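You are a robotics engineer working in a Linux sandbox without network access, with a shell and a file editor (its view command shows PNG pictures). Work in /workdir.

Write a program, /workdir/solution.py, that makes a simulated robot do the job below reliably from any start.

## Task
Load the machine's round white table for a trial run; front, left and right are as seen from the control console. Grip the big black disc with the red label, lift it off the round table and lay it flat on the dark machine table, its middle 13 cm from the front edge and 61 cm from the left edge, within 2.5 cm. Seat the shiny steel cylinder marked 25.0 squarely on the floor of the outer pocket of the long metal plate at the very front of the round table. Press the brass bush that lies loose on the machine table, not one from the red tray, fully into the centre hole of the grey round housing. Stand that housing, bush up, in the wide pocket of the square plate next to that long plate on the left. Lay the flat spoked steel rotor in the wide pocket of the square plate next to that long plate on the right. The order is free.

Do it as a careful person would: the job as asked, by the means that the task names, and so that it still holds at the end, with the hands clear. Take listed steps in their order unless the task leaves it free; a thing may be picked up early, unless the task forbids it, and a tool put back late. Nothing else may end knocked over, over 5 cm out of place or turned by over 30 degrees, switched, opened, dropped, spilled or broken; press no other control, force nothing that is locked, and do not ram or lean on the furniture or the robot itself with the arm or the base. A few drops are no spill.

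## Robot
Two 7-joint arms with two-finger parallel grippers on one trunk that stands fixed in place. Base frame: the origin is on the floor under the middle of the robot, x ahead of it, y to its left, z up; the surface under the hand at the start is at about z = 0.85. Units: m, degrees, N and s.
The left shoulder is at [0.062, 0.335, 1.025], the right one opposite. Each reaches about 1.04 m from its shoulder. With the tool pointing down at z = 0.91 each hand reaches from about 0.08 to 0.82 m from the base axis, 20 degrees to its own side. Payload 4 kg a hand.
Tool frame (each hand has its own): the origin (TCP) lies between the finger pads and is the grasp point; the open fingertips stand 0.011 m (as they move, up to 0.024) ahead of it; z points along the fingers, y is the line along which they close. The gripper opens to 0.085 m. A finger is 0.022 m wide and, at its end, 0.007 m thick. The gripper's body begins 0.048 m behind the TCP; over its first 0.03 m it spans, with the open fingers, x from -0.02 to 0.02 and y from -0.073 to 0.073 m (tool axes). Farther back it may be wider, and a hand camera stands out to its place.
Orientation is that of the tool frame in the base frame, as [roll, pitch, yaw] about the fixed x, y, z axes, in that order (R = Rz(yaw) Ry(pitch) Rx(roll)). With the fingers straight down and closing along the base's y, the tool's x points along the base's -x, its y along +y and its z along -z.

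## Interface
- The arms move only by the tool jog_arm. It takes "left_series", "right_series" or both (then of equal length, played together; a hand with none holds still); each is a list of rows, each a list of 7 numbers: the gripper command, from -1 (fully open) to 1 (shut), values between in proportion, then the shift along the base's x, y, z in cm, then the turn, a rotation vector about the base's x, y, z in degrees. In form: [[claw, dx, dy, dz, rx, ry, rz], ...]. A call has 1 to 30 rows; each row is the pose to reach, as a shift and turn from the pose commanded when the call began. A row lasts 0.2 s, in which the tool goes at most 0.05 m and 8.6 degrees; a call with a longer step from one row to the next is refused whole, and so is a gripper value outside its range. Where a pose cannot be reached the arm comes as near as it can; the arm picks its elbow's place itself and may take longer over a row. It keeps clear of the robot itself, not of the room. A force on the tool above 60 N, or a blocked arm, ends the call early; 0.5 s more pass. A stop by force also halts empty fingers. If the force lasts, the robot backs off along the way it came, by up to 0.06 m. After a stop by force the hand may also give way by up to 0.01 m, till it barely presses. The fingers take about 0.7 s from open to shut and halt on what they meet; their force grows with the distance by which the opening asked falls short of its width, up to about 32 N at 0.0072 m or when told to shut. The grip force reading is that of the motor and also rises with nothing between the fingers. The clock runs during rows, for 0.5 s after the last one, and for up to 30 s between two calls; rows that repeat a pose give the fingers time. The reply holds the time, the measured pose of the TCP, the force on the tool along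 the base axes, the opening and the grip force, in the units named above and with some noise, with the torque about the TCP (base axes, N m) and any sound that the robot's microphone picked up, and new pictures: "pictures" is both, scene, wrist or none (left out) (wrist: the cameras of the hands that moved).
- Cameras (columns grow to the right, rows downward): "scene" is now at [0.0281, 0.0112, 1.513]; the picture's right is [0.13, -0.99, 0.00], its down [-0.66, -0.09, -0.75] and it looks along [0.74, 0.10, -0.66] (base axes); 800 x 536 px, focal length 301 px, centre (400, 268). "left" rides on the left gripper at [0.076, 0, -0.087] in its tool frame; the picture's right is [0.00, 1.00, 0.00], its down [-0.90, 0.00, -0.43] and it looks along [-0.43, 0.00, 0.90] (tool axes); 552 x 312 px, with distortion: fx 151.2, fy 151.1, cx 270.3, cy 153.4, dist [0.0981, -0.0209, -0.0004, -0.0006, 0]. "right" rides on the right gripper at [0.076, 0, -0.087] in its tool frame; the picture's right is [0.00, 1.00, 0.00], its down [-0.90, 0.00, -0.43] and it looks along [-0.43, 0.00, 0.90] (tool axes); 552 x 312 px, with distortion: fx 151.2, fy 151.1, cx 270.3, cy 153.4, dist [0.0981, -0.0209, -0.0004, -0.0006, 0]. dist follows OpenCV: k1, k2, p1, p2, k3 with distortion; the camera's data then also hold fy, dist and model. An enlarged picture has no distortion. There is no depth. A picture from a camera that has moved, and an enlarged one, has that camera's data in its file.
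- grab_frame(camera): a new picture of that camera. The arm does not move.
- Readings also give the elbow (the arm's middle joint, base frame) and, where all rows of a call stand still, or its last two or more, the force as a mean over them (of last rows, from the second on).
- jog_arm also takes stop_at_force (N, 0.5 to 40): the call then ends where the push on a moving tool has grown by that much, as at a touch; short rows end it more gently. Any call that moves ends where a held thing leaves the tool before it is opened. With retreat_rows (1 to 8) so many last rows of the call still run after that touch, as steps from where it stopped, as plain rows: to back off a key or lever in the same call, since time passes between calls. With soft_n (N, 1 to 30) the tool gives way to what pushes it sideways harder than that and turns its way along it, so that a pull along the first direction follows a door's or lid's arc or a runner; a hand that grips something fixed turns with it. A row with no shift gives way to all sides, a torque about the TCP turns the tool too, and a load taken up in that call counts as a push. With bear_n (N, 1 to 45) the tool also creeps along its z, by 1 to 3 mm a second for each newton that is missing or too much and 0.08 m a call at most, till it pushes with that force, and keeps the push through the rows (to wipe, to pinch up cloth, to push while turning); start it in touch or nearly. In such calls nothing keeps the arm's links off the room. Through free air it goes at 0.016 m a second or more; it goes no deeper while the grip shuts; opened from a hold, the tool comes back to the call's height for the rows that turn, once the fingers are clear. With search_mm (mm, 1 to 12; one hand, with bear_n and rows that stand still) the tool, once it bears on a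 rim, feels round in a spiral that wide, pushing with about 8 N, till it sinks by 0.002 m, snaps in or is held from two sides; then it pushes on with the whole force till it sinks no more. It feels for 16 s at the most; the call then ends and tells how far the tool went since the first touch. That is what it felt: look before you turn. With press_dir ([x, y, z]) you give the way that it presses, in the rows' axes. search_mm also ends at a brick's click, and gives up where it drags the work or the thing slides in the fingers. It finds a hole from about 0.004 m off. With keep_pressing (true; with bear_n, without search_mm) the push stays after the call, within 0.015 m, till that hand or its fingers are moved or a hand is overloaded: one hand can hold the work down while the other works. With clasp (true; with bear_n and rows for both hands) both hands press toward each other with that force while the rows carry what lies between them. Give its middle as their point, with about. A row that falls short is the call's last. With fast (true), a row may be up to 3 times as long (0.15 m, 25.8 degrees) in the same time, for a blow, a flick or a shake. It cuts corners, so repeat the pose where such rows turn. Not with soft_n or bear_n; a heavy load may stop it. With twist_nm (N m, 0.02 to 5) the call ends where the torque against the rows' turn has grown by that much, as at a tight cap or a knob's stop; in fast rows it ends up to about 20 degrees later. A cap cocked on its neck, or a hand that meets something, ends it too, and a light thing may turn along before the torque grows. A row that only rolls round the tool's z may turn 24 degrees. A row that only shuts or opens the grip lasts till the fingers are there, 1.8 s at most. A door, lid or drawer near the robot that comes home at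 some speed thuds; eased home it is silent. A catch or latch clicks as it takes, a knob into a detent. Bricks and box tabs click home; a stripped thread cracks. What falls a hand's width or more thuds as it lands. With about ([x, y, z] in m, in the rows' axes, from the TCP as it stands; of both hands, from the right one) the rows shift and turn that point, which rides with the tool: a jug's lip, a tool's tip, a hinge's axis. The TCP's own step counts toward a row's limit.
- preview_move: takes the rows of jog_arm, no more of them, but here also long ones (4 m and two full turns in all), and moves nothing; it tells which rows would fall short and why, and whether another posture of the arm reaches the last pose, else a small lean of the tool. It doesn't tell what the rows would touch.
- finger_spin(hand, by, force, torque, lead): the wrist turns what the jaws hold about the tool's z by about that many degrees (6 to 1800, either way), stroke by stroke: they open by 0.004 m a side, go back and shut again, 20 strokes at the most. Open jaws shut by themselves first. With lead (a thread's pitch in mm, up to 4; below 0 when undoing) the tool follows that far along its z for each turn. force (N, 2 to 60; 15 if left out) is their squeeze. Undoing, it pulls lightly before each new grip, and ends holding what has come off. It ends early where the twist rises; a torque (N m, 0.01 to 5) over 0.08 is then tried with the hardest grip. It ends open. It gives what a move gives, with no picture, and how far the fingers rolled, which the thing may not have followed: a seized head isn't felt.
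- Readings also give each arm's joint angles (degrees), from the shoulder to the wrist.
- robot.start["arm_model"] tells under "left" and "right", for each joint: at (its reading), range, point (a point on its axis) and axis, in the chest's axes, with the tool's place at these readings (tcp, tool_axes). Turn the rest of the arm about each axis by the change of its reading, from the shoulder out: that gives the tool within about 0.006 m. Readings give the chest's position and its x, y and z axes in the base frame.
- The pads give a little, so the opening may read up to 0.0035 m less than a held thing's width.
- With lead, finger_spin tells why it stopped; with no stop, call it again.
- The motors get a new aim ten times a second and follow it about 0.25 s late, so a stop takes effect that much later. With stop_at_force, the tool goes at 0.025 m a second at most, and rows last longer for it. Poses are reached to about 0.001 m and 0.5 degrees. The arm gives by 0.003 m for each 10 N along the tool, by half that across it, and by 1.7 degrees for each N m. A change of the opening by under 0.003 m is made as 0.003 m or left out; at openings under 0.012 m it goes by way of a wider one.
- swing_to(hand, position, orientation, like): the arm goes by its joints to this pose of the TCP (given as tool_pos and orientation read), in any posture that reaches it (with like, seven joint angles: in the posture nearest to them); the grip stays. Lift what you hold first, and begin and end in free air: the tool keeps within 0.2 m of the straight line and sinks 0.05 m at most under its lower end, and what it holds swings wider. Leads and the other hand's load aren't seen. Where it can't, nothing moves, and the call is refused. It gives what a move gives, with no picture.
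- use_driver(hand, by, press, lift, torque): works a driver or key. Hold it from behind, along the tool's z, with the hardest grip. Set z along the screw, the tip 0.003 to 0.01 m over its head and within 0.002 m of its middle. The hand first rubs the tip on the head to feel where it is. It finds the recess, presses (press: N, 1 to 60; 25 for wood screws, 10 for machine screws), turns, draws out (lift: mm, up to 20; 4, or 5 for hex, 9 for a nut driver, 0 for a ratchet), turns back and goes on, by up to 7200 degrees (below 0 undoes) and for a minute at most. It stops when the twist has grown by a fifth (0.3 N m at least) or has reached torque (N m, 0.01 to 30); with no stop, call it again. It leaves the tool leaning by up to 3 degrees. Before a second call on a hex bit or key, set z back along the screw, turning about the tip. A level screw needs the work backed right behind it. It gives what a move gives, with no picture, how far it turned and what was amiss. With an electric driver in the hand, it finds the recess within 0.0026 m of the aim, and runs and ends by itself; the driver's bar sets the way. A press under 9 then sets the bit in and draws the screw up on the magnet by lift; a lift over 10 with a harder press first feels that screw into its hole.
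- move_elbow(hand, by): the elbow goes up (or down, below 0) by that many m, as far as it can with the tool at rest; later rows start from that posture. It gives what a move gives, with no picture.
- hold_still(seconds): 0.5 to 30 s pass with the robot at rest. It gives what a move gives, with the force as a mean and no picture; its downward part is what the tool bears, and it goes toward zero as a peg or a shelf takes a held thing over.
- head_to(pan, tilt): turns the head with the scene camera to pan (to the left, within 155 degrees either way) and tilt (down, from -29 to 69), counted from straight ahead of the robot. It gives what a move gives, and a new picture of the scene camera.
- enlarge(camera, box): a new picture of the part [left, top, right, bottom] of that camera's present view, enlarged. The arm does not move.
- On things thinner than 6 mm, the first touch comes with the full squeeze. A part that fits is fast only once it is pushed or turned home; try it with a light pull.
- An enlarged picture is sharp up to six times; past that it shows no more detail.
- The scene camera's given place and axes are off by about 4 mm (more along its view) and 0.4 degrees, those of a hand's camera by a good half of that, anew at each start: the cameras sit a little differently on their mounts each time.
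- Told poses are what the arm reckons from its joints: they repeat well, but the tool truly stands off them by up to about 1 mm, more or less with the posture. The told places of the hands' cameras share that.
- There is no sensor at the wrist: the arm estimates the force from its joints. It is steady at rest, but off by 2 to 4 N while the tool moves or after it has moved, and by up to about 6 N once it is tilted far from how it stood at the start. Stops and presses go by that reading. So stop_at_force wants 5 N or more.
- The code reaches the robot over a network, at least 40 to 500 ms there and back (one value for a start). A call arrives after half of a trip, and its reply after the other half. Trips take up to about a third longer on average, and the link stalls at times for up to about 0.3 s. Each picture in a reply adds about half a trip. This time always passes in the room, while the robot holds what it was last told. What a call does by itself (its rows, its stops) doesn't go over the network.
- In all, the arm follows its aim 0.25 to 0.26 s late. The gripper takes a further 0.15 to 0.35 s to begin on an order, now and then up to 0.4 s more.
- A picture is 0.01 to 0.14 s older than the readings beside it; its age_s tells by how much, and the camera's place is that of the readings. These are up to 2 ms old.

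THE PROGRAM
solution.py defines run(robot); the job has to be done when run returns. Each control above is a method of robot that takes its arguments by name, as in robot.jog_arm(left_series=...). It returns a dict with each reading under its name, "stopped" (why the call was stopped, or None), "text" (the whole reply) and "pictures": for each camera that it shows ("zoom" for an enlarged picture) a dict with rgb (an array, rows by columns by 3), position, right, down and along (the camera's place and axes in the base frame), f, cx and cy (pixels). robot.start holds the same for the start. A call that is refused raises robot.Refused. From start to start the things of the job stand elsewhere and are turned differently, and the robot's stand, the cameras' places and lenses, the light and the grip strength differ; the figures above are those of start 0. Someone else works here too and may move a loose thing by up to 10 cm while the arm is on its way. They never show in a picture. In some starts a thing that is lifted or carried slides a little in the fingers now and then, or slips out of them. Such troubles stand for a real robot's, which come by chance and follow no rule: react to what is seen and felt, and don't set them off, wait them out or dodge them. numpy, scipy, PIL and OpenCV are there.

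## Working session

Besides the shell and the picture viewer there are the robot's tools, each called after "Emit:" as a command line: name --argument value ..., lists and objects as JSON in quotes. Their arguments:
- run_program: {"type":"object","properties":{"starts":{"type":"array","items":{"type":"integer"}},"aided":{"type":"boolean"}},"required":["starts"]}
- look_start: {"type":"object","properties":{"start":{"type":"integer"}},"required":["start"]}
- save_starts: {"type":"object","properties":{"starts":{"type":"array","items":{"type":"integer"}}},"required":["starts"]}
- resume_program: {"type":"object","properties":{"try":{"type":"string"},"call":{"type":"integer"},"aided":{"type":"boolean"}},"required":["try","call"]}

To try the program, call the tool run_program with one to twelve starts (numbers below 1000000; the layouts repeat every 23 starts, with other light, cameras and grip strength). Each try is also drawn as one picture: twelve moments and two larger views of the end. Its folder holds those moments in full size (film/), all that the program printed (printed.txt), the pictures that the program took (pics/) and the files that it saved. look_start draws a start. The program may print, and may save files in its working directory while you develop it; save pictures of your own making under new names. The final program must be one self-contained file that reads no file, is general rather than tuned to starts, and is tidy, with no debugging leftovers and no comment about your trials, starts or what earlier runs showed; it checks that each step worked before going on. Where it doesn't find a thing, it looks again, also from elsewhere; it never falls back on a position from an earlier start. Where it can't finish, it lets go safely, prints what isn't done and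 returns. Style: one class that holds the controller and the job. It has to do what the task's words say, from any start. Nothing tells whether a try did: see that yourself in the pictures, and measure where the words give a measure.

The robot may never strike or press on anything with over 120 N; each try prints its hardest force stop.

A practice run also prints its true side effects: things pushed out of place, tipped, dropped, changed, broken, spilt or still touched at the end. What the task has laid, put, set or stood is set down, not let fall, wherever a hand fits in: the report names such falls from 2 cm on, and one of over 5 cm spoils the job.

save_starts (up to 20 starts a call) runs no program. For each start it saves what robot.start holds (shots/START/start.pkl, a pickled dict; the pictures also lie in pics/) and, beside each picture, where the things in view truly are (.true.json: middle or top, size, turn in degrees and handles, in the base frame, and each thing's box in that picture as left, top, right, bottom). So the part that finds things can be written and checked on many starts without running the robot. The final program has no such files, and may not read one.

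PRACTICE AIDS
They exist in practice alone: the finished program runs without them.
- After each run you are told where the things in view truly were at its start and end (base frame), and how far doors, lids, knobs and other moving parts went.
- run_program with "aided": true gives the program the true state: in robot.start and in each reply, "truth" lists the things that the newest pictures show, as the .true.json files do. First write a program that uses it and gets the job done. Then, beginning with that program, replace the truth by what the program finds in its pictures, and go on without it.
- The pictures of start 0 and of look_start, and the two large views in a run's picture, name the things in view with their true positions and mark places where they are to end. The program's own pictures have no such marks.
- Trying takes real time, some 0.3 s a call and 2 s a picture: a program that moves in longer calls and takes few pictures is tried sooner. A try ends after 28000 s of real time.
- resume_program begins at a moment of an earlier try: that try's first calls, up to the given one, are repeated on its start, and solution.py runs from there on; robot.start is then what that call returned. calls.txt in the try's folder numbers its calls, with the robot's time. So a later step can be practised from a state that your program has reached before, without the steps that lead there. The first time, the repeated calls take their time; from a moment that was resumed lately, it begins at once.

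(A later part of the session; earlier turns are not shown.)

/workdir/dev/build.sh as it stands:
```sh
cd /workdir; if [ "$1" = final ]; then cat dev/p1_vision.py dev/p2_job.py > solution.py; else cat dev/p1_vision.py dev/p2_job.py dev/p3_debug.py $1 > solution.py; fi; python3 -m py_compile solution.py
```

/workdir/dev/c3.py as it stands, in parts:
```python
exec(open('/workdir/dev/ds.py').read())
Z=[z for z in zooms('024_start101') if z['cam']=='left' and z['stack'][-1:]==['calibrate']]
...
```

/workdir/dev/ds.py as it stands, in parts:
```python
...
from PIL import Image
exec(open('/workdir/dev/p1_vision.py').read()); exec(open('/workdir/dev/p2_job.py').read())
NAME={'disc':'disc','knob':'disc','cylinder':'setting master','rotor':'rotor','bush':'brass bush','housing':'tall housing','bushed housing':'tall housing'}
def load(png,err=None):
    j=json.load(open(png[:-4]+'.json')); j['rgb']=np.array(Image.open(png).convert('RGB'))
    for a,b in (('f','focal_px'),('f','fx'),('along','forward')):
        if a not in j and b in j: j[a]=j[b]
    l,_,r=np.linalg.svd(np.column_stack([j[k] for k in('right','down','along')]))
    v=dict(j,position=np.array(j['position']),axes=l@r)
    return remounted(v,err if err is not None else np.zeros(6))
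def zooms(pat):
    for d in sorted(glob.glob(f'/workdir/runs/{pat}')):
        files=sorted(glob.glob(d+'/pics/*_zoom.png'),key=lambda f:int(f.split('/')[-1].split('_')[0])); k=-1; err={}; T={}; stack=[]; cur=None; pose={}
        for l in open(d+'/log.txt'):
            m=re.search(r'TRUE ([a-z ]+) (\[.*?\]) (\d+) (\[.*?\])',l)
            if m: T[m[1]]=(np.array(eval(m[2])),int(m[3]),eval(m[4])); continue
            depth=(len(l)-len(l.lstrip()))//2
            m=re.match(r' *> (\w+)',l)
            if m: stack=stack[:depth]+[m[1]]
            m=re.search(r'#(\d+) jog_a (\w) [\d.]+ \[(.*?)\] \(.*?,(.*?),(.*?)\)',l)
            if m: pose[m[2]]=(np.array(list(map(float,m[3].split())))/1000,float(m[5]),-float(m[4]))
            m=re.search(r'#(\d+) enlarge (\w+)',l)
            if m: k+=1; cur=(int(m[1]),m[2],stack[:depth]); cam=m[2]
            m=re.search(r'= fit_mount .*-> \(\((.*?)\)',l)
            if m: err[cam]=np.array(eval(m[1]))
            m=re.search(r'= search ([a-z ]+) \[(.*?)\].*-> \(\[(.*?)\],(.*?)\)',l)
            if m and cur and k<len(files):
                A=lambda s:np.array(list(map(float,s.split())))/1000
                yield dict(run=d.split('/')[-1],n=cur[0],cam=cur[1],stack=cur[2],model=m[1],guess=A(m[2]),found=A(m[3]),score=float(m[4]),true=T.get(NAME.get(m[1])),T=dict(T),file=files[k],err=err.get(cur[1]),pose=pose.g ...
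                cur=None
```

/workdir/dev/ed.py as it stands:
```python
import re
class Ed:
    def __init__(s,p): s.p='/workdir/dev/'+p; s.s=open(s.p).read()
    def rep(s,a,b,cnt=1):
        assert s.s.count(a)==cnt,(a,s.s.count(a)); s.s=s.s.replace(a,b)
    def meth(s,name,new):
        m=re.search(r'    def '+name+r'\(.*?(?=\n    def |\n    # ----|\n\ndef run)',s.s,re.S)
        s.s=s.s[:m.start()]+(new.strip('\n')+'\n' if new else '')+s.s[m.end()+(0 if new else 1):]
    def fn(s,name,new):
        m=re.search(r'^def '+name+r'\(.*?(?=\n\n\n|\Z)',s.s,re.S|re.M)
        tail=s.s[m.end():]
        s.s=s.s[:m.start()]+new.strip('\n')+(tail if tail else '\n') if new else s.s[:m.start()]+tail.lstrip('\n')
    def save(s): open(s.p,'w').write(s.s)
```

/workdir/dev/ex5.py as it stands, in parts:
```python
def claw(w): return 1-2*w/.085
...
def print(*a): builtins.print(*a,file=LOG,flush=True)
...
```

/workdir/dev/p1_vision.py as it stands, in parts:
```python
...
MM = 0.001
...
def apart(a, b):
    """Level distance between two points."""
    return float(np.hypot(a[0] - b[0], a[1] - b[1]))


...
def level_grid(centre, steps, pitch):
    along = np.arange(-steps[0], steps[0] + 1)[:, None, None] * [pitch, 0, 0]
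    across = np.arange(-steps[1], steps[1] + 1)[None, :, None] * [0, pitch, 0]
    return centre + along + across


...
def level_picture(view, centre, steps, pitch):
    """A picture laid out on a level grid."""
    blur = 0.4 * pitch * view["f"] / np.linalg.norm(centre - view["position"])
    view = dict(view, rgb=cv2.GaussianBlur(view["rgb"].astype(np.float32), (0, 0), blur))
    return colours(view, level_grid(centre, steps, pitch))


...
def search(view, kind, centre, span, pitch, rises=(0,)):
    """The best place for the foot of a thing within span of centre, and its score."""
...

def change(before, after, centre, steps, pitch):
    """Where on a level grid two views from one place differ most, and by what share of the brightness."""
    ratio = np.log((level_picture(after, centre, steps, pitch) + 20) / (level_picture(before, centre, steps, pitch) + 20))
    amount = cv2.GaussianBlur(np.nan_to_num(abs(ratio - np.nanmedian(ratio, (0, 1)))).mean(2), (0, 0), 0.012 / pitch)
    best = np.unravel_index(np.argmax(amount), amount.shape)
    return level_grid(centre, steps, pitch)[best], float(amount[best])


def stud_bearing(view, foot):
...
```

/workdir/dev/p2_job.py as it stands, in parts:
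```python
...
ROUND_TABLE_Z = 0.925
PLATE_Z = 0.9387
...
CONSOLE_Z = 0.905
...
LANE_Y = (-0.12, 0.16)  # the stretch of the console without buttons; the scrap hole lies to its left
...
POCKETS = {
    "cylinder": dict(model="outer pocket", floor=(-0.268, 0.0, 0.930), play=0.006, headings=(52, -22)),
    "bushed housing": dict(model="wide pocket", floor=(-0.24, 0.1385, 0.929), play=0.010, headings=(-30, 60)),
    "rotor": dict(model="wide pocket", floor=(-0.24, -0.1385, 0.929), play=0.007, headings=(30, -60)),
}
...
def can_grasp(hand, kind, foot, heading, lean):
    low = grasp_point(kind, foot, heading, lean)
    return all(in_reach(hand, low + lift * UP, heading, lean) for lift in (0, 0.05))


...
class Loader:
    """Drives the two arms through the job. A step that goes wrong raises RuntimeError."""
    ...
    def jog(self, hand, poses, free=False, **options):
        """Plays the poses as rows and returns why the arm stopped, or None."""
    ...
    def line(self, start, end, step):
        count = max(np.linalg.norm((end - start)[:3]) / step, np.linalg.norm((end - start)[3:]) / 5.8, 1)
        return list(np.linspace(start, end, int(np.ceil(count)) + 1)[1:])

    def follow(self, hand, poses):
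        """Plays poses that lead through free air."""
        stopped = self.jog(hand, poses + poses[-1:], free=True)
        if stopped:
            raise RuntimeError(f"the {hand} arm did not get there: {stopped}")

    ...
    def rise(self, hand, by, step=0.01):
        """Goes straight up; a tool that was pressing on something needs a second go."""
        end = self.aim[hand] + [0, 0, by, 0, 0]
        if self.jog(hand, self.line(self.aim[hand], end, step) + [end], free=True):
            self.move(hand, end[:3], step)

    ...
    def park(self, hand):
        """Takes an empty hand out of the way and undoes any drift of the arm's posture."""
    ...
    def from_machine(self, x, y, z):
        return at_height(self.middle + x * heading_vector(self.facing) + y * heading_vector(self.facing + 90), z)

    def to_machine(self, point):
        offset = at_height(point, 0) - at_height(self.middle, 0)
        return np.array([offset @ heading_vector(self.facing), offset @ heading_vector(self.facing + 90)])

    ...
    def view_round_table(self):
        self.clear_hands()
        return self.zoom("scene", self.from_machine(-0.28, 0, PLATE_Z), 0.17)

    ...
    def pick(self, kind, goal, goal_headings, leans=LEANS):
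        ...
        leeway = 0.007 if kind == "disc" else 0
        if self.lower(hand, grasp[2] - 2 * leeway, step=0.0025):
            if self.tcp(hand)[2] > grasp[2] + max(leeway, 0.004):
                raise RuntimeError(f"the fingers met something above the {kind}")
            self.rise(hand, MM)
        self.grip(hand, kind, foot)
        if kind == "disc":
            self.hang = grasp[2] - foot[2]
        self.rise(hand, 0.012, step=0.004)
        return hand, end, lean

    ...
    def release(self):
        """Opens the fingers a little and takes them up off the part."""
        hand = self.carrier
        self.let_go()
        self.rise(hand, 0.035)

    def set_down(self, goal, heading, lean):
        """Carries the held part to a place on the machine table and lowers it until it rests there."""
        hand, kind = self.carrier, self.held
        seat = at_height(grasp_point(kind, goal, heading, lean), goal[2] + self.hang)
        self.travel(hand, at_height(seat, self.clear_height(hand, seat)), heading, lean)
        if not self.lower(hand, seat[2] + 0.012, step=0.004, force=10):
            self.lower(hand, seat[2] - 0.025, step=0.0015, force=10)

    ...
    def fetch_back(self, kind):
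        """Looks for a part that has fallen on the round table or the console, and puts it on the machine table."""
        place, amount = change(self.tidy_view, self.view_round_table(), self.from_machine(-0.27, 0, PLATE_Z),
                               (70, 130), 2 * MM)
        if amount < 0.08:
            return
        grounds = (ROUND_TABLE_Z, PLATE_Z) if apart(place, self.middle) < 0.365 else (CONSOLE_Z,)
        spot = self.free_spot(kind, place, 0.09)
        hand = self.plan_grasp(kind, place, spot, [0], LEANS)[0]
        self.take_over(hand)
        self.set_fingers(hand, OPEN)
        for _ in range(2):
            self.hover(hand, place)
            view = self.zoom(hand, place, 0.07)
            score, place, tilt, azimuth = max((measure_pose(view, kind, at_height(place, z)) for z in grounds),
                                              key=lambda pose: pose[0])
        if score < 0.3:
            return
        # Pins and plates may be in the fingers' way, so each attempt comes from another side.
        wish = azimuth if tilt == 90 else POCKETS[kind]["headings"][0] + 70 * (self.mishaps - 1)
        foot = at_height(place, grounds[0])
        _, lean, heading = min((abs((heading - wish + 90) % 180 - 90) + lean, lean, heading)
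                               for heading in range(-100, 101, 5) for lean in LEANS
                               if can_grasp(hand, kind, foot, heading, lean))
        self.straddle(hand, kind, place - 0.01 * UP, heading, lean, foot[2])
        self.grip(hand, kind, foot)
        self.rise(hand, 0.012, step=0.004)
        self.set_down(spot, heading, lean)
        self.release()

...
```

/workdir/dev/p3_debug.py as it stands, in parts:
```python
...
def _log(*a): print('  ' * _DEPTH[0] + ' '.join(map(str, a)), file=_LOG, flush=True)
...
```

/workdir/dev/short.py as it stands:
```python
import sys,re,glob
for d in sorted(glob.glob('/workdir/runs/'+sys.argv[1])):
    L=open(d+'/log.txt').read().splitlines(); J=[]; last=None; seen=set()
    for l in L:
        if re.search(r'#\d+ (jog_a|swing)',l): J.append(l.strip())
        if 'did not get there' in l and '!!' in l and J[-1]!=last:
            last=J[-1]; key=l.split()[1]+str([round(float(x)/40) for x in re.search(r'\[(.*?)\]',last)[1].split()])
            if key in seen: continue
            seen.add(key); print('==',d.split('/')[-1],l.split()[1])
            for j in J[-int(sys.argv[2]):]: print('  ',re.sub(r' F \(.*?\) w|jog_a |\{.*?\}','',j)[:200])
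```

Emit:
run_program --starts '[100,103,108,110]' --aided true

```text
start 100: the program ran to its end; ended at 1409 s after 613 calls; force stops 0; side effects: tall housing tipped; tall housing was dropped, not set down; race was dropped, not set down; rotor was let fall 6 cm into its place; picture: runs/025_start100/film.png
truly, at the start (base frame, m): disc middle [0.68, -0.135, 0.967], turned -90.0 degrees; machine table front top [0.298, -0.14, 0.85], turned -90.0 degrees; setting master middle [0.229, -0.205, 0.862], turned 172.0 degrees; first housing nest top [0.632, -0.1, 0.93], turned 180.0 degrees; tall housing middle [0.385, -0.075, 0.865], turned -129.0 degrees; sixth wide nest top [0.66, 0.038, 0.929], turned 150.0 degrees; rotor middle [0.322, -0.155, 0.856], turned 93.0 degrees; first wide nest top [0.66, -0.239, 0.929], turned -150.0 degrees; index button middle [0.506, -0.3, 0.911], slid to -0.0 (shut 0.0, open 0.005); ram button middle [0.506, -0.355, 0.911], slid to -0.0 (shut 0.0, open 0.005); brass bush middle [0.35, -0.24, 0.856], turned -90.0 degrees; gauge button middle [0.506, -0.41, 0.911], slid to -0.0 (shut 0.0, open 0.005); cycle button middle [0.506, -0.465, 0.911], slid to -0.0 (shut 0.0, open 0.005); reset button middle [0.506, -0.52, 0.911], slid to -0.0 (shut 0.0, open 0.005); emergency stop middle [0.506, -0.585, 0.932], slid to 0.0 (shut 0.0, open 0.008)
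truly, at the end (base frame, m): disc middle [0.301, 0.159, 0.878], turned -90.0 degrees; machine table front top [0.298, -0.14, 0.85], turned -90.0 degrees; setting master middle [0.632, -0.1, 0.942], turned -173.0 degrees; first housing nest top [0.632, -0.1, 0.93], turned 180.0 degrees; tall housing middle [0.546, -0.015, 0.872], turned 77.0 degrees; sixth wide nest top [0.66, 0.038, 0.929], turned 150.0 degrees; rotor middle [0.626, -0.185, 0.939], turned 136.0 degrees; first wide nest top [0.66, -0.239, 0.929], turned -150.0 degrees; emergency stop middle [0.506, -0.585, 0.932], slid to 0.0 (shut 0.0, open 0.008); lamp switch middle [0.506, -0.66, 0.916], turned to 90.0 degrees (shut 0.0, open 90.0); reset button middle [0.506, -0.52, 0.911], slid to -0.0 (shut 0.0, open 0.005); housing middle [0.485, 0.584, 0.867], turned -6.0 degrees; cycle button middle [0.506, -0.465, 0.911], slid to -0.0 (shut 0.0, open 0.005); housing middle [0.485, 0.645, 0.867], turned -43.0 degrees; brass bush middle [0.468, 0.499, 0.86], turned -90.0 degrees; housing middle [0.485, 0.706, 0.867], turned -80.0 degrees
truly, parts that move: index button slides from 0 (shut) to 5 (open) mm: -0 at the start, -0 to -0 on the way, -0 at the end; ram button slides from 0 (shut) to 5 (open) mm: -0 at the start, -0 to -0 on the way, -0 at the end; gauge button slides from 0 (shut) to 5 (open) mm: -0 at the start, -0 to -0 on the way, -0 at the end; cycle button slides from 0 (shut) to 5 (open) mm: -0 at the start, -0 to -0 on the way, -0 at the end; reset button slides from 0 (shut) to 5 (open) mm: -0 at the start, -0 to -0 on the way, -0 at the end; emergency stop slides from 0 (shut) to 8 (open) mm: 0 at the start, 0 to 0 on the way, 0 at the end; lamp switch turns from 0 (shut) to 90 (open)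 degrees: 90 at the start, 90 to 90 on the way, 90 at the end; near box flap turns from 0 (shut) to 175 (open) degrees: 158.1 at the start, 158.1 to 158.1 on the way, 158.1 at the end
While trying to put the bushed housing into its pocket: the bushed housing slipped out of the fingers.
While trying to put the bushed housing into its pocket: the right arm did not get there: it fell short.
While trying to put the bushed housing into its pocket: the bushed housing slipped out of the fingers.
While trying to put the bushed housing into its pocket: the fingers missed the bushed housing.
While trying to put the bushed housing into its pocket: the fingers missed the bushed housing.
While trying to put the bushed housing into its pocket: the fingers missed the bushed housing.
While trying to put the bushed housing into its pocket: the fingers missed the bushed housing.
While trying to put the bushed housing into its pocket: the fingers missed the bushed housing.
While trying to put the bushed housing into its pocket: the fingers missed the bushed housing.
While trying to put the bushed housing into its pocket: the fingers missed the bushed housing.
Not done: put the bushed housing into its pocket.
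While trying to put the rotor into its pocket: the rotor slipped out of the fingers.
While trying to put the rotor into its pocket: the fingers missed the rotor.
While trying to put the rotor into its pocket: the fingers missed the rotor.
While trying to put the rotor into its pocket: the fingers missed the rotor.
While trying to put the rotor into its pocket: the fingers missed the rotor.
While trying to put the rotor into its pocket: the fingers missed the rotor.
While trying to put the rotor into its pocket: the fingers missed the rotor.
While trying to put the rotor into its pocket: the fingers missed the rotor.
While trying to put the rotor into its pocket: the fingers missed the rotor.
While trying to put the rotor into its pocket: the fingers missed the rotor.
Not done: put the rotor into its pocket.
While trying to put the cylinder into its pocket: the cylinder slipped out of the fingers.

start 103: the program ran to its end; ended at 1953 s after 799 calls; force stops 0; side effects: tall housing tipped; tall housing was dropped, not set down; race was dropped, not set down; rotor was let fall 12 cm into its place; picture: runs/025_start103/film.png
truly, at the start (base frame, m): disc middle [0.73, -0.035, 0.967], turned -90.0 degrees; machine table front top [0.348, -0.04, 0.85], turned -90.0 degrees; setting master middle [0.412, -0.031, 0.862], turned -15.0 degrees; first housing nest top [0.682, 0.0, 0.93], turned 180.0 degrees; tall housing middle [0.373, 0.044, 0.865], turned 177.0 degrees; sixth wide nest top [0.71, 0.138, 0.929], turned 150.0 degrees; rotor middle [0.258, -0.114, 0.856], turned 4.0 degrees; first wide nest top [0.71, -0.139, 0.929], turned -150.0 degrees; brass bush middle [0.4, -0.14, 0.856], turned -90.0 degrees; index button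 middle [0.556, -0.2, 0.911], slid to -0.0 (shut 0.0, open 0.005); ram button middle [0.556, -0.255, 0.911], slid to -0.0 (shut 0.0, open 0.005); gauge button middle [0.556, -0.31, 0.911], slid to -0.0 (shut 0.0, open 0.005); cycle button middle [0.556, -0.365, 0.911], slid to -0.0 (shut 0.0, open 0.005); reset button middle [0.556, -0.42, 0.911], slid to -0.0 (shut 0.0, open 0.005)
truly, at the end (base frame, m): disc middle [0.351, 0.261, 0.878], turned -90.0 degrees; machine table front top [0.348, -0.04, 0.85], turned -90.0 degrees; setting master middle [0.682, 0.0, 0.942], turned 142.0 degrees; first housing nest top [0.682, 0.0, 0.93], turned 180.0 degrees; tall housing middle [0.511, 0.26, 0.019], turned 137.0 degrees; sixth wide nest top [0.71, 0.138, 0.929], turned 150.0 degrees; rotor middle [0.612, -0.184, 0.853], turned 143.0 degrees; first wide nest top [0.71, -0.139, 0.929], turned -150.0 degrees; lamp switch middle [0.556, -0.56, 0.916], turned to 90.0 degrees (shut 0.0, open 90.0); emergency stop middle [0.556, -0.485, 0.932], slid to 0.0 (shut 0.0, open 0.008); brass bush middle [0.518, 0.599, 0.86], turned -90.0 degrees; brass bush middle [0.518, 0.565, 0.86], turned -90.0 degrees; brass bush middle [0.518, 0.531, 0.86], turned -90.0 degrees; housing middle [0.535, 0.684, 0.867], turned -6.0 degrees; brass bush middle [0.558, 0.599, 0.86], turned -90.0 degrees; brass bush middle [0.558, 0.565, 0.86], turned -90.0 degrees
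truly, parts that move: index button slides from 0 (shut) to 5 (open) mm: -0 at the start, -0 to 0.3 on the way, -0 at the end; ram button slides from 0 (shut) to 5 (open) mm: -0 at the start, -0 to -0 on the way, -0 at the end; gauge button slides from 0 (shut) to 5 (open) mm: -0 at the start, -0 to -0 on the way, -0 at the end; cycle button slides from 0 (shut) to 5 (open) mm: -0 at the start, -0 to -0 on the way, -0 at the end; reset button slides from 0 (shut) to 5 (open) mm: -0 at the start, -0 to -0 on the way, -0 at the end; lamp switch turns from 0 (shut) to 90 (open) degrees: 90 at the start, 90 to 90 on the way, 90 at the end; emergency stop slides from 0 (shut) to 8 (open) mm: 0 at the start, 0 to 0 on the way, 0 at the end; near box flap turns from 0 (shut) to 175 (open) degrees: 158.1 at the start, 158.1 to 158.1 on the way, 158.1 at the end
While trying to put the cylinder into its pocket: the cylinder slipped out of the fingers.
While trying to put the cylinder into its pocket: the fingers missed the cylinder.
While trying to put the cylinder into its pocket: the right arm did not get there: it fell short.
While trying to put the cylinder into its pocket: the fingers missed the cylinder.
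While trying to put the cylinder into its pocket: the fingers missed the cylinder.
While trying to put the bushed housing into its pocket: the bushed housing slipped out of the fingers.
While trying to put the bushed housing into its pocket: the bushed housing is not to be found.
While trying to put the bushed housing into its pocket: the bushed housing is not to be found.
While trying to put the bushed housing into its pocket: the bushed housing is not to be found.
While trying to put the bushed housing into its pocket: the bushed housing is not to be found.
While trying to put the bushed housing into its pocket: the bushed housing is not to be found.
While trying to put the bushed housing into its pocket: the bushed housing is not to be found.
While trying to put the bushed housing into its pocket: the bushed housing is not to be found.
While trying to put the bushed housing into its pocket: the bushed housing is not to be found.
While trying to put the bushed housing into its pocket: the bushed housing is not to be found.
Not done: put the bushed housing into its pocket.
While trying to put the rotor into its pocket: the rotor slipped out of the fingers.
While trying to put the rotor into its pocket: the fingers missed the rotor.
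While trying to put the rotor into its pocket: the fingers missed the rotor.
While trying to put the rotor into its pocket: the fingers missed the rotor.
While trying to put the rotor into its pocket: the fingers missed the rotor.
While trying to put the rotor into its pocket: the fingers missed the rotor.
While trying to put the rotor into its pocket: the fingers missed the rotor.
While trying to put the rotor into its pocket: the fingers missed the rotor.
While trying to put the rotor into its pocket: the fingers missed the rotor.
While trying to put the rotor into its pocket: the fingers missed the rotor.
Not done: put the rotor into its pocket.

start 108: the program ran to its end; ended at 1217 s after 618 calls; force stops 0; side effects: tall housing tipped; race was dropped, not set down; tall housing was dropped, not set down; rotor was let fall 14 cm into its place; picture: runs/025_start108/film.png
truly, at the start (base frame, m): disc middle [0.78, -0.085, 0.967], turned -90.0 degrees; machine table front top [0.398, -0.09, 0.85], turned -90.0 degrees; setting master middle [0.361, 0.001, 0.862], turned -82.0 degrees; first housing nest top [0.732, -0.05, 0.93], turned 180.0 degrees; tall housing middle [0.391, -0.132, 0.865], turned 24.0 degrees; sixth wide nest top [0.76, 0.088, 0.929], turned 150.0 degrees; rotor middle [0.326, -0.252, 0.856], turned -68.0 degrees; first wide nest top [0.76, -0.189, 0.929], turned -150.0 degrees; brass bush middle [0.45, -0.19, 0.856], turned -90.0 degrees; index button middle [0.606, -0.25, 0.911], slid to -0.0 (shut 0.0, open 0.005); ram button middle [0.606, -0.305, 0.911], slid to -0.0 (shut 0.0, open 0.005); gauge button middle [0.606, -0.36, 0.911], slid to -0.0 (shut 0.0, open 0.005)
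truly, at the end (base frame, m): disc middle [0.399, 0.207, 0.878], turned -91.0 degrees; machine table front top [0.398, -0.09, 0.85], turned -90.0 degrees; setting master middle [0.732, -0.05, 0.942], turned 90.0 degrees; first housing nest top [0.732, -0.05, 0.93], turned 180.0 degrees; tall housing middle [0.644, 0.033, 0.917], turned -112.0 degrees; sixth wide nest top [0.76, 0.088, 0.929], turned 150.0 degrees; rotor middle [0.674, -0.279, 0.856], turned -168.0 degrees; first wide nest top [0.76, -0.189, 0.929], turned -150.0 degrees; emergency stop middle [0.606, -0.535, 0.932], slid to 0.0 (shut 0.0, open 0.008); lamp switch middle [0.606, -0.61, 0.916], turned to 90.0 degrees (shut 0.0, open 90.0); brass bush middle [0.568, 0.549, 0.86], turned -90.0 degrees; housing middle [0.585, 0.634, 0.867], turned -6.0 degrees; brass bush middle [0.568, 0.515, 0.86], turned -90.0 degrees; reset button middle [0.606, -0.47, 0.911], slid to -0.0 (shut 0.0, open 0.005); brass bush middle [0.568, 0.481, 0.86], turned -90.0 degrees; housing middle [0.585, 0.695, 0.867], turned -43.0 degrees
truly, parts that move: index button slides from 0 (shut) to 5 (open) mm: -0 at the start, -0 to -0 on the way, -0 at the end; ram button slides from 0 (shut) to 5 (open) mm: -0 at the start, -0 to -0 on the way, -0 at the end; gauge button slides from 0 (shut) to 5 (open) mm: -0 at the start, -0 to -0 on the way, -0 at the end; emergency stop slides from 0 (shut) to 8 (open) mm: 0 at the start, 0 to 0 on the way, 0 at the end; lamp switch turns from 0 (shut) to 90 (open) degrees: 90 at the start, 90 to 90 on the way, 90 at the end; reset button slides from 0 (shut) to 5 (open) mm: -0 at the start, -0 to -0 on the way, -0 at the end; cycle button slides from 0 (shut) to 5 (open) mm: -0 at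 the start, -0 to -0 on the way, -0 at the end; near box flap turns from 0 (shut) to 175 (open) degrees: 158.1 at the start, 158.1 to 158.1 on the way, 158.1 at the end
While trying to put the bushed housing into its pocket: the bushed housing slipped out of the fingers.
While trying to put the bushed housing into its pocket: the fingers missed the bushed housing.
While trying to put the bushed housing into its pocket: the fingers missed the bushed housing.
While trying to put the bushed housing into its pocket: the fingers missed the bushed housing.
While trying to put the bushed housing into its pocket: the fingers missed the bushed housing.
While trying to put the bushed housing into its pocket: the fingers missed the bushed housing.
While trying to put the bushed housing into its pocket: the fingers missed the bushed housing.
While trying to put the bushed housing into its pocket: the fingers missed the bushed housing.
While trying to put the bushed housing into its pocket: the fingers missed the bushed housing.
While trying to put the bushed housing into its pocket: the fingers missed the bushed housing.
Not done: put the bushed housing into its pocket.
While trying to put the cylinder into its pocket: the cylinder slipped out of the fingers.
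While trying to put the cylinder into its pocket: the cylinder slipped out of the fingers.
While trying to put the cylinder into its pocket: the fingers missed the cylinder.
While trying to put the rotor into its pocket: the rotor slipped out of the fingers.
While trying to put the rotor into its pocket: the fingers missed the rotor.
While trying to put the rotor into its pocket: the fingers missed the rotor.
While trying to put the rotor into its pocket: the fingers missed the rotor.
While trying to put the rotor into its pocket: the fingers missed the rotor.
While trying to put the rotor into its pocket: the fingers missed the rotor.
While trying to put the rotor into its pocket: the fingers missed the rotor.
While trying to put the rotor into its pocket: the fingers missed the rotor.
While trying to put the rotor into its pocket: the fingers missed the rotor.
While trying to put the rotor into its pocket: the fingers missed the rotor.
Not done: put the rotor into its pocket.

start 110: the program ran to its end; ended at 1510 s after 621 calls; force stops 0; side effects: tall housing tipped; tall housing was dropped, not set down; tall housing was let fall 94 cm into its place; rotor was let fall 4 cm into its place; picture: runs/025_start110/film.png
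truly, at the start (base frame, m): disc middle [0.73, -0.085, 0.967], turned -90.0 degrees; machine table front top [0.348, -0.09, 0.85], turned -90.0 degrees; setting master middle [0.261, -0.029, 0.862], turned 57.0 degrees; first housing nest top [0.682, -0.05, 0.93], turned 180.0 degrees; tall housing middle [0.458, -0.075, 0.865], turned -59.0 degrees; sixth wide nest top [0.71, 0.088, 0.929], turned 150.0 degrees; rotor middle [0.288, -0.183, 0.856], turned -161.0 degrees; first wide nest top [0.71, -0.189, 0.929], turned -150.0 degrees; brass bush middle [0.4, -0.19, 0.856], turned -90.0 degrees; index button middle [0.556, -0.25, 0.911], slid to -0.0 (shut 0.0, open 0.005); ram button middle [0.556, -0.305, 0.911], slid to -0.0 (shut 0.0, open 0.005); housing middle [0.816, 0.182, 0.943], turned -52.0 degrees; gauge button middle [0.556, -0.36, 0.911], slid to -0.0 (shut 0.0, open 0.005); brass bush middle [0.518, 0.481, 0.86], turned -90.0 degrees; brass bush middle [0.558, 0.481, 0.86], turned -90.0 degrees; cycle button middle [0.556, -0.415, 0.911], slid to -0.0 (shut 0.0, open 0.005)
truly, at the end (base frame, m): disc middle [0.351, 0.21, 0.878], turned -93.0 degrees; machine table front top [0.348, -0.09, 0.85], turned -90.0 degrees; setting master middle [0.682, -0.05, 0.942], turned -99.0 degrees; first housing nest top [0.682, -0.05, 0.93], turned 180.0 degrees; tall housing middle [0.507, 0.339, 0.019], turned 146.0 degrees; sixth wide nest top [0.71, 0.088, 0.929], turned 150.0 degrees; rotor middle [0.707, -0.194, 0.935], turned -118.0 degrees; first wide nest top [0.71, -0.189, 0.929], turned -150.0 degrees; emergency stop middle [0.556, -0.535, 0.932], slid to 0.0 (shut 0.0, open 0.008); lamp switch middle [0.556, -0.61, 0.916], turned to 90.0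 degrees (shut 0.0, open 90.0); brass bush middle [0.518, 0.549, 0.86], turned -90.0 degrees; housing middle [0.535, 0.634, 0.867], turned -6.0 degrees; brass bush middle [0.518, 0.515, 0.86], turned -90.0 degrees; reset button middle [0.556, -0.47, 0.911], slid to -0.0 (shut 0.0, open 0.005); housing middle [0.535, 0.695, 0.867], turned -43.0 degrees; brass bush middle [0.518, 0.481, 0.86], turned -90.0 degrees
truly, parts that move: index button slides from 0 (shut) to 5 (open) mm: -0 at the start, -0 to -0 on the way, -0 at the end; ram button slides from 0 (shut) to 5 (open) mm: -0 at the start, -0 to -0 on the way, -0 at the end; gauge button slides from 0 (shut) to 5 (open) mm: -0 at the start, -0 to -0 on the way, -0 at the end; cycle button slides from 0 (shut) to 5 (open) mm: -0 at the start, -0 to -0 on the way, -0 at the end; emergency stop slides from 0 (shut) to 8 (open) mm: 0 at the start, 0 to 0 on the way, 0 at the end; lamp switch turns from 0 (shut) to 90 (open) degrees: 90 at the start, 90 to 90 on the way, 90 at the end; reset button slides from 0 (shut) to 5 (open) mm: -0 at the start, -0 to -0 on the way, -0 at the end; near box flap turns from 0 (shut) to 175 (open) degrees: 158.1 at the start, 158.1 to 158.1 on the way, 158.1 at the end
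While trying to put the bushed housing into its pocket: the bushed housing slipped out of the fingers.
While trying to put the bushed housing into its pocket: the bushed housing is not to be found.
While trying to put the bushed housing into its pocket: the bushed housing is not to be found.
While trying to put the bushed housing into its pocket: the bushed housing is not to be found.
While trying to put the bushed housing into its pocket: the bushed housing is not to be found.
While trying to put the bushed housing into its pocket: the bushed housing is not to be found.
While trying to put the bushed housing into its pocket: the bushed housing is not to be found.
While trying to put the bushed housing into its pocket: the bushed housing is not to be found.
While trying to put the bushed housing into its pocket: the bushed housing is not to be found.
While trying to put the bushed housing into its pocket: the bushed housing is not to be found.
Not done: put the bushed housing into its pocket.
While trying to put the rotor into its pocket: the rotor slipped out of the fingers.
While trying to put the cylinder into its pocket: the cylinder slipped out of the fingers.
While trying to put the cylinder into its pocket: the right arm did not get there: it fell short.
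While trying to put the cylinder into its pocket: the cylinder slipped out of the fingers.
While trying to put the cylinder into its pocket: the cylinder slipped out of the fingers.
```

```bash
cd /workdir; cat > dev/fb.py <<'E'
import glob,re,sys
NAME={'cylinder':'setting master','rotor':'rotor','bushed housing':'tall housing'}
for d in sorted(glob.glob('/workdir/runs/'+sys.argv[1])):
    T={};on=0;last=None;rep=0
    for l in open(d+'/log.txt'):
        m=re.search(r'TRUE ([a-z ]+) \[(.*?)\] (\d+)',l)
        if m: T[m[1]]=' '.join(str(round(float(v)*1000)) for v in m[2].split(','))+' t'+m[3]
        m=re.search(r'> fetch_back (.*)',l)
        if m: on=1;k=m[1].strip();out=[];t0=None
        if not on: continue
        m=re.search(r'= change .*-> \(\[(.*?)\],(.*?)\)',l)
        if m: t0=T[NAME[k]]; out.append('ch %s %.2f'%(' '.join(m[1].split()[:2]),float(m[2])))
        m=re.search(r'= measure_pose .*-> \((.*?),\[(.*?)\],(\d+)',l)
        if m: out.append((float(m[1]),'mp %.2f %s t%s'%(float(m[1]),m[2],m[3])))
        m=re.search(r'#(\d+) jog_a (\w) [\d.]+ \[(.*?)\] \(.*?,(.*?),(.*?)\).* w ([\d.]+)',l)
        if m: j=m
        if '> set_down' in l and on==1: on=2; out.append('#%s GRIP'%j[1])
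        if '!! fetch_back' in l or re.match(r'  > (pick|shift_aside)',l):
            mp=[o for o in out if type(o)==tuple]
            s=' | '.join([o for o in out if type(o)==str]+[max(mp[-2:])[1]] if mp else out)
            if '!!' in l: s+=' | #%s z%s h%s l%s '%(j[1],j[3].split()[2],j[5],j[4])+l.split("'")[1][4:22]
            rep=rep+1 if last==t0 else 0; last=t0
            if rep<int(sys.argv[2]): print(d[-3:],k[:3],t0,'|',s)
            on=0
E
python3 dev/fb.py '025*' 2 | cut -c1-170
```

```text
100 bus 656 -31 947 t90 | ch 628.8 -32.1 0.88 | #148 GRIP | mp 0.52 656.0 -34.3 949.0 t90
100 bus 298 -344 865 t0 | ch 490.8 -110.1 0.04
100 bus 546 -15 872 t90 | ch 490.8 -14.1 0.38 | mp 0.41 458.6 -79.1 929.0 t90 | #244 z935.3 h0.1 l-12.4 fingers missed the
100 bus 546 -15 872 t90 | ch 490.8 -14.1 0.38 | mp 0.35 465.4 -43.9 929.0 t90 | #263 z934.9 h-0.1 l-12.3 fingers missed the
100 rot 626 -186 939 t19 | ch 586.8 -190.1 0.51 | mp 0.46 519.6 -142.3 965.7 t90 | #392 z969.5 h0.1 l-11.9 fingers missed the
100 rot 626 -186 939 t19 | ch 586.8 -190.1 0.51 | mp 0.41 517.0 -136.9 952.0 t90 | #410 z955.9 h-4.9 l-12.1 fingers missed the
103 cyl 687 -73 937 t0 | ch 657.7 -63.1 0.44 | mp 0.86 687.3 -73.5 937.5 t0 | #145 z975.3 h50.1 l-12.2 fingers missed the
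103 cyl 690 -71 937 t0 | ch 661.7 -59.1 0.45 | #168 GRIP | mp 0.86 689.7 -72.1 937.5 t0
103 cyl 677 5 952 t7 | ch 661.7 4.9 0.79 | mp 0.89 678.1 2.9 951.2 t0 | #213 z968.7 h9.8 l-12.2 fingers missed the
103 cyl 683 -1 949 t15 | ch 667.7 -1.1 0.77 | mp 0.55 684.7 -2.5 951.2 t0 | #235 z962.1 h80 l-20.6 fingers missed the
103 cyl 683 -1 949 t15 | ch 667.7 -1.1 0.77 | #260 GRIP | mp 0.56 684.3 -2.9 951.2 t0
103 bus 511 260 19 t180 | ch 541.7 -19.1 0.03
103 bus 511 260 19 t180 | ch 541.7 -27.1 0.02
103 rot 612 -184 853 t180 | ch 541.7 -161.1 0.43 | mp 0.32 572.7 -194.7 932.0 t90 | #643 z937.2 h0 l-11.9 fingers missed the
103 rot 612 -184 853 t180 | ch 541.7 -161.1 0.43 | mp 0.60 523.5 -229.1 932.0 t90 | #661 z937.0 h-0.3 l-11.8 fingers missed the
108 bus 644 33 917 t134 | ch 593.7 32.7 0.73 | mp 0.34 567.9 12.3 929.0 t90 | #142 z934.7 h-0.3 l-12.1 fingers missed the
108 bus 644 33 917 t134 | ch 593.7 32.7 0.73 | mp 0.33 570.7 53.9 929.0 t90 | #160 z934.4 h-0.1 l-11.8 fingers missed the
108 cyl 717 -124 937 t0 | ch 681.7 -115.3 0.38 | #326 GRIP | mp 0.87 718.1 -123.9 937.5 t0
108 cyl 713 25 937 t0 | ch 675.7 12.7 0.43 | mp 0.46 670.5 -30.9 962.7 t90 | #367 z968.7 h-0.3 l-12.1 fingers missed the
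108 cyl 713 25 937 t0 | ch 675.7 12.7 0.43 | #386 GRIP | mp 0.89 713.9 25.9 937.5 t0
108 rot 674 -279 856 t0 | ch 593.7 -247.3 0.29 | mp 0.60 575.9 -310.5 932.0 t90 | #466 z936.6 h-0.1 l-12.3 fingers missed the
108 rot 674 -279 856 t0 | ch 593.7 -247.3 0.29 | mp 0.60 575.9 -310.5 932.0 t90 | #484 z936.9 h-0.1 l-12.2 fingers missed the
110 bus 507 339 19 t180 | ch 562.8 -77.2 0.02
110 bus 507 339 19 t180 | ch 560.8 -61.2 0.03
110 cyl 345 -29 862 t0 | ch 562.8 -85.2 0.03
110 cyl 627 -44 962 t89 | ch 670.8 -51.2 0.71 | mp 0.41 670.0 -79.0 949.0 t90 | #503 z999.9 h89.3 l-12.2 cylinder slipped o
110 cyl 626 -43 962 t90 | ch 624.8 -43.2 0.67 | #521 GRIP | mp 0.61 625.4 -42.6 962.7 t90
110 cyl 354 -299 874 t90 | ch 562.8 -83.2 0.03
```

```bash
cd /workdir; python3 dev/short.py '025*' 3 | cut -c1-150; grep -h "> set_down" runs/025_start100/log.txt | sed -n 2p; grep -h "> set_down" runs/025_start103/log.txt | sed -n 2p
```

```text
== 025_start100 load_pocket
   #189 r 449.5 [297.1 -345.7 895.0] (-179.9,-12.2,60) 47.6 J (106,-70,58,140,56,81,-13)
   #190 r 456.3 [569.4 -69.8 1012.5] (179.9,-12,59.7) 47.6 J (166,-58,87,75,61,89,-5)
   #191 r 457.9 [611.4 -29.5 1012.4] (179.8,-12.1,59.7) 47.6 J (175,-60,92,60,62,90,1)
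== 025_start103 release
   #192 r 405.9 [684.4 50.8 1025.0] (179.7,-12.2,51.7) 57.2 J (29,65,-13,2,9,102,21)
   #193 r 406.7 [684.3 50.8 1024.9] (179.7,-12.2,51.7) 57.2 J (29,65,-13,2,9,102,21)
   #194 r 407.7 [683.6 50.0 1032.8] (179.9,-12.7,51.6) 57.2 J (29,65,-13,1,8,102,21)
== 025_start110 release
   #477 r 1205.9 [650.0 42.4 1049.7] (-179.5,-12.5,-21.9) 57.2 J (37,62,7,2,4,108,-54)
   #478 r 1206.9 [650.1 42.2 1049.6] (-179.5,-12.6,-21.9) 57.2 J (37,62,7,2,4,108,-54)
   #479 r 1207.8 [649.4 42.1 1052.1] (-179.5,-12.6,-21.9) 57.2 J (37,62,7,2,4,108,-54)
    > set_down [328.1 -260.8 850.0] 85 12
    > set_down [379.4 -79.8 850.0] -50 20
```

```bash
cd /workdir/dev; cat > e1.py <<'E'
from ed import Ed
e=Ed('p1_vision.py')
e.fn('change','''def change(before, after, centre, steps, pitch):
    """Where on a level grid two views from one place differ most, and the share of changed points there."""
    old, new = (np.log(level_picture(view, centre, steps, pitch) + 20) for view in (before, after))
    changed = np.nan_to_num(abs(new - old - np.nanmedian(new - old, (0, 1)))).mean(2) > 0.12
    share = cv2.GaussianBlur(np.float32(changed), (0, 0), 0.018 / pitch)
    best = np.unravel_index(np.argmax(share), share.shape)
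    return level_grid(centre, steps, pitch)[best], float(share[best])
''')
e.save()
e=Ed('p2_job.py')
e.rep('''        self.rise(hand, 0.035)
        return foot
''','''        self.rise(hand, 0.035)
        self.park(hand)
        return foot
''')
e.rep('''        place, amount = change(self.tidy_view, self.view_round_table(), self.from_machine(-0.27, 0, PLATE_Z),
                               (70, 130), 2 * MM)
        if amount < 0.08:
            return
        grounds = (ROUND_TABLE_Z, PLATE_Z) if apart(place, self.middle) < 0.365 else (CONSOLE_Z,)
''','''        place, share = change(self.tidy_view, self.view_round_table(), self.from_machine(-0.27, 0, PLATE_Z),
                              (70, 130), 2 * MM)
        if share < 0.25:
            return
        on_round_table = apart(place, self.middle) < 0.365
        grounds = (ROUND_TABLE_Z, PLATE_Z) if on_round_table else (CONSOLE_Z,)
''')
e.rep('''        if score < 0.3:
            return
''','''        if score < 0.4 or not (on_round_table or LANE_Y[0] < self.to_machine(place)[1]):
            return
''')
e.rep('''                               if can_grasp(hand, kind, foot, heading, lean))''','''                               if can_grasp(hand, kind, foot, heading, lean) and can_grasp(hand, kind, spot, 0, lean))''')
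e.rep('''        self.rise(hand, 0.012, step=0.004)
        self.set_down(spot, heading, lean)''','''        self.rise(hand, 0.012, step=0.004)
        self.set_down(spot, 0, lean)''')
e.save()
E
python3 e1.py; cat > c4.py <<'E'
exec(open('/workdir/dev/ds.py').read())
for d in sorted(glob.glob('/workdir/runs/025*')):
    files=sorted(glob.glob(d+'/pics/*_zoom.png'),key=lambda f:int(f.split('/')[-1].split('_')[0])); k=-1; prev=None; T={}; seen=set(); infb=False
    for l in open(d+'/log.txt'):
        m=re.search(r'TRUE ([a-z ]+) (\[.*?\]) (\d+)',l)
        if m: T[m[1]]=m[2]+m[3]
        if re.search(r'#(\d+) enlarge',l): k+=1
        if re.match(r'  > view_round',l): ref=k+1
        m=re.search(r'> fetch_back (.*)',l)
        if m: kind=m[1].strip()
        m=re.search(r'= change view \[(.*?)\]',l)
        if m and T[NAME[kind]] not in seen:
            seen.add(T[NAME[kind]]); c=np.array(list(map(float,m[1].split())))/1000
            p,s=change(load(files[ref]),load(files[k]),c,(70,130),2*MM); print(kind[:3],T[NAME[kind]],p[:2].round(3),round(s,2))
E
python3 c4.py
```

```text
bus [0.656, -0.031, 0.947]90 [ 0.631 -0.032] 0.81
bus [0.298, -0.344, 0.865]0 [ 0.491 -0.112] 0.01
bus [0.546, -0.015, 0.872]90 [ 0.491 -0.016] 0.4
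rot [0.626, -0.186, 0.939]19 [ 0.601 -0.188] 0.78
cyl [0.687, -0.073, 0.937]0 [ 0.662 -0.073] 0.79
cyl [0.69, -0.071, 0.937]0 [ 0.664 -0.073] 0.79
cyl [0.677, 0.005, 0.952]7 [0.672 0.007] 0.76
cyl [0.683, -0.001, 0.949]15 [0.678 0.001] 0.77
bus [0.511, 0.26, 0.019]180 [0.662 0.149] 0.01
rot [0.612, -0.184, 0.853]180 [ 0.542 -0.161] 0.42
bus [0.644, 0.033, 0.917]134 [0.594 0.031] 0.84
cyl [0.717, -0.124, 0.937]0 [ 0.69  -0.127] 0.82
cyl [0.713, 0.025, 0.937]0 [0.682 0.023] 0.75
rot [0.674, -0.279, 0.856]0 [ 0.594 -0.245] 0.4
bus [0.507, 0.339, 0.019]180 [ 0.791 -0.275] 0.01
cyl [0.345, -0.029, 0.862]0 [ 0.571 -0.081] 0.0
cyl [0.627, -0.044, 0.962]89 [ 0.655 -0.047] 0.77
cyl [0.626, -0.043, 0.962]90 [ 0.651 -0.045] 0.76
cyl [0.354, -0.299, 0.874]90 [ 0.559 -0.101] 0.0
```

```bash
cd /workdir/dev; cat > e1.py <<'E'
from ed import Ed
e=Ed('p2_job.py')
e.rep('''self.from_machine(-0.27, 0, PLATE_Z),
                              (70, 130), 2 * MM)
        if share < 0.25:''','''self.from_machine(-0.27, 0, ROUND_TABLE_Z),
                              (70, 130), 2 * MM)
        if share < 0.5:''')
e.save()
E
python3 e1.py; cat > extra.py <<'E'

_mo = Loader.move_over
def _move_over(s, point):
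    k = s.held; cnt = s.__dict__.setdefault('_cnt', {}); rng = s.__dict__.setdefault('_rng', np.random.default_rng(int(abs(s.middle[0]) * 1e7)))
    if k in POCKETS and cnt.get(k, 0) < 2 and s.mishaps < 3:
        cnt[k] = cnt.get(k, 0) + 1; h = s.carrier
        p = s.aim[h].copy(); p[:2] = point[:2] + rng.uniform([-0.04, -0.05], [-0.01, 0.05])
        s.jog(h, s.line(s.aim[h], p, 0.02))
        s.claw[h] = -1.0; _log('DROP', k)
        s.follow(h, [s.aim[h]] * 2)
    _mo(s, point)
Loader.move_over = _move_over
E
cd ..; sh dev/build.sh dev/extra.py
```

```text
(no output)
```

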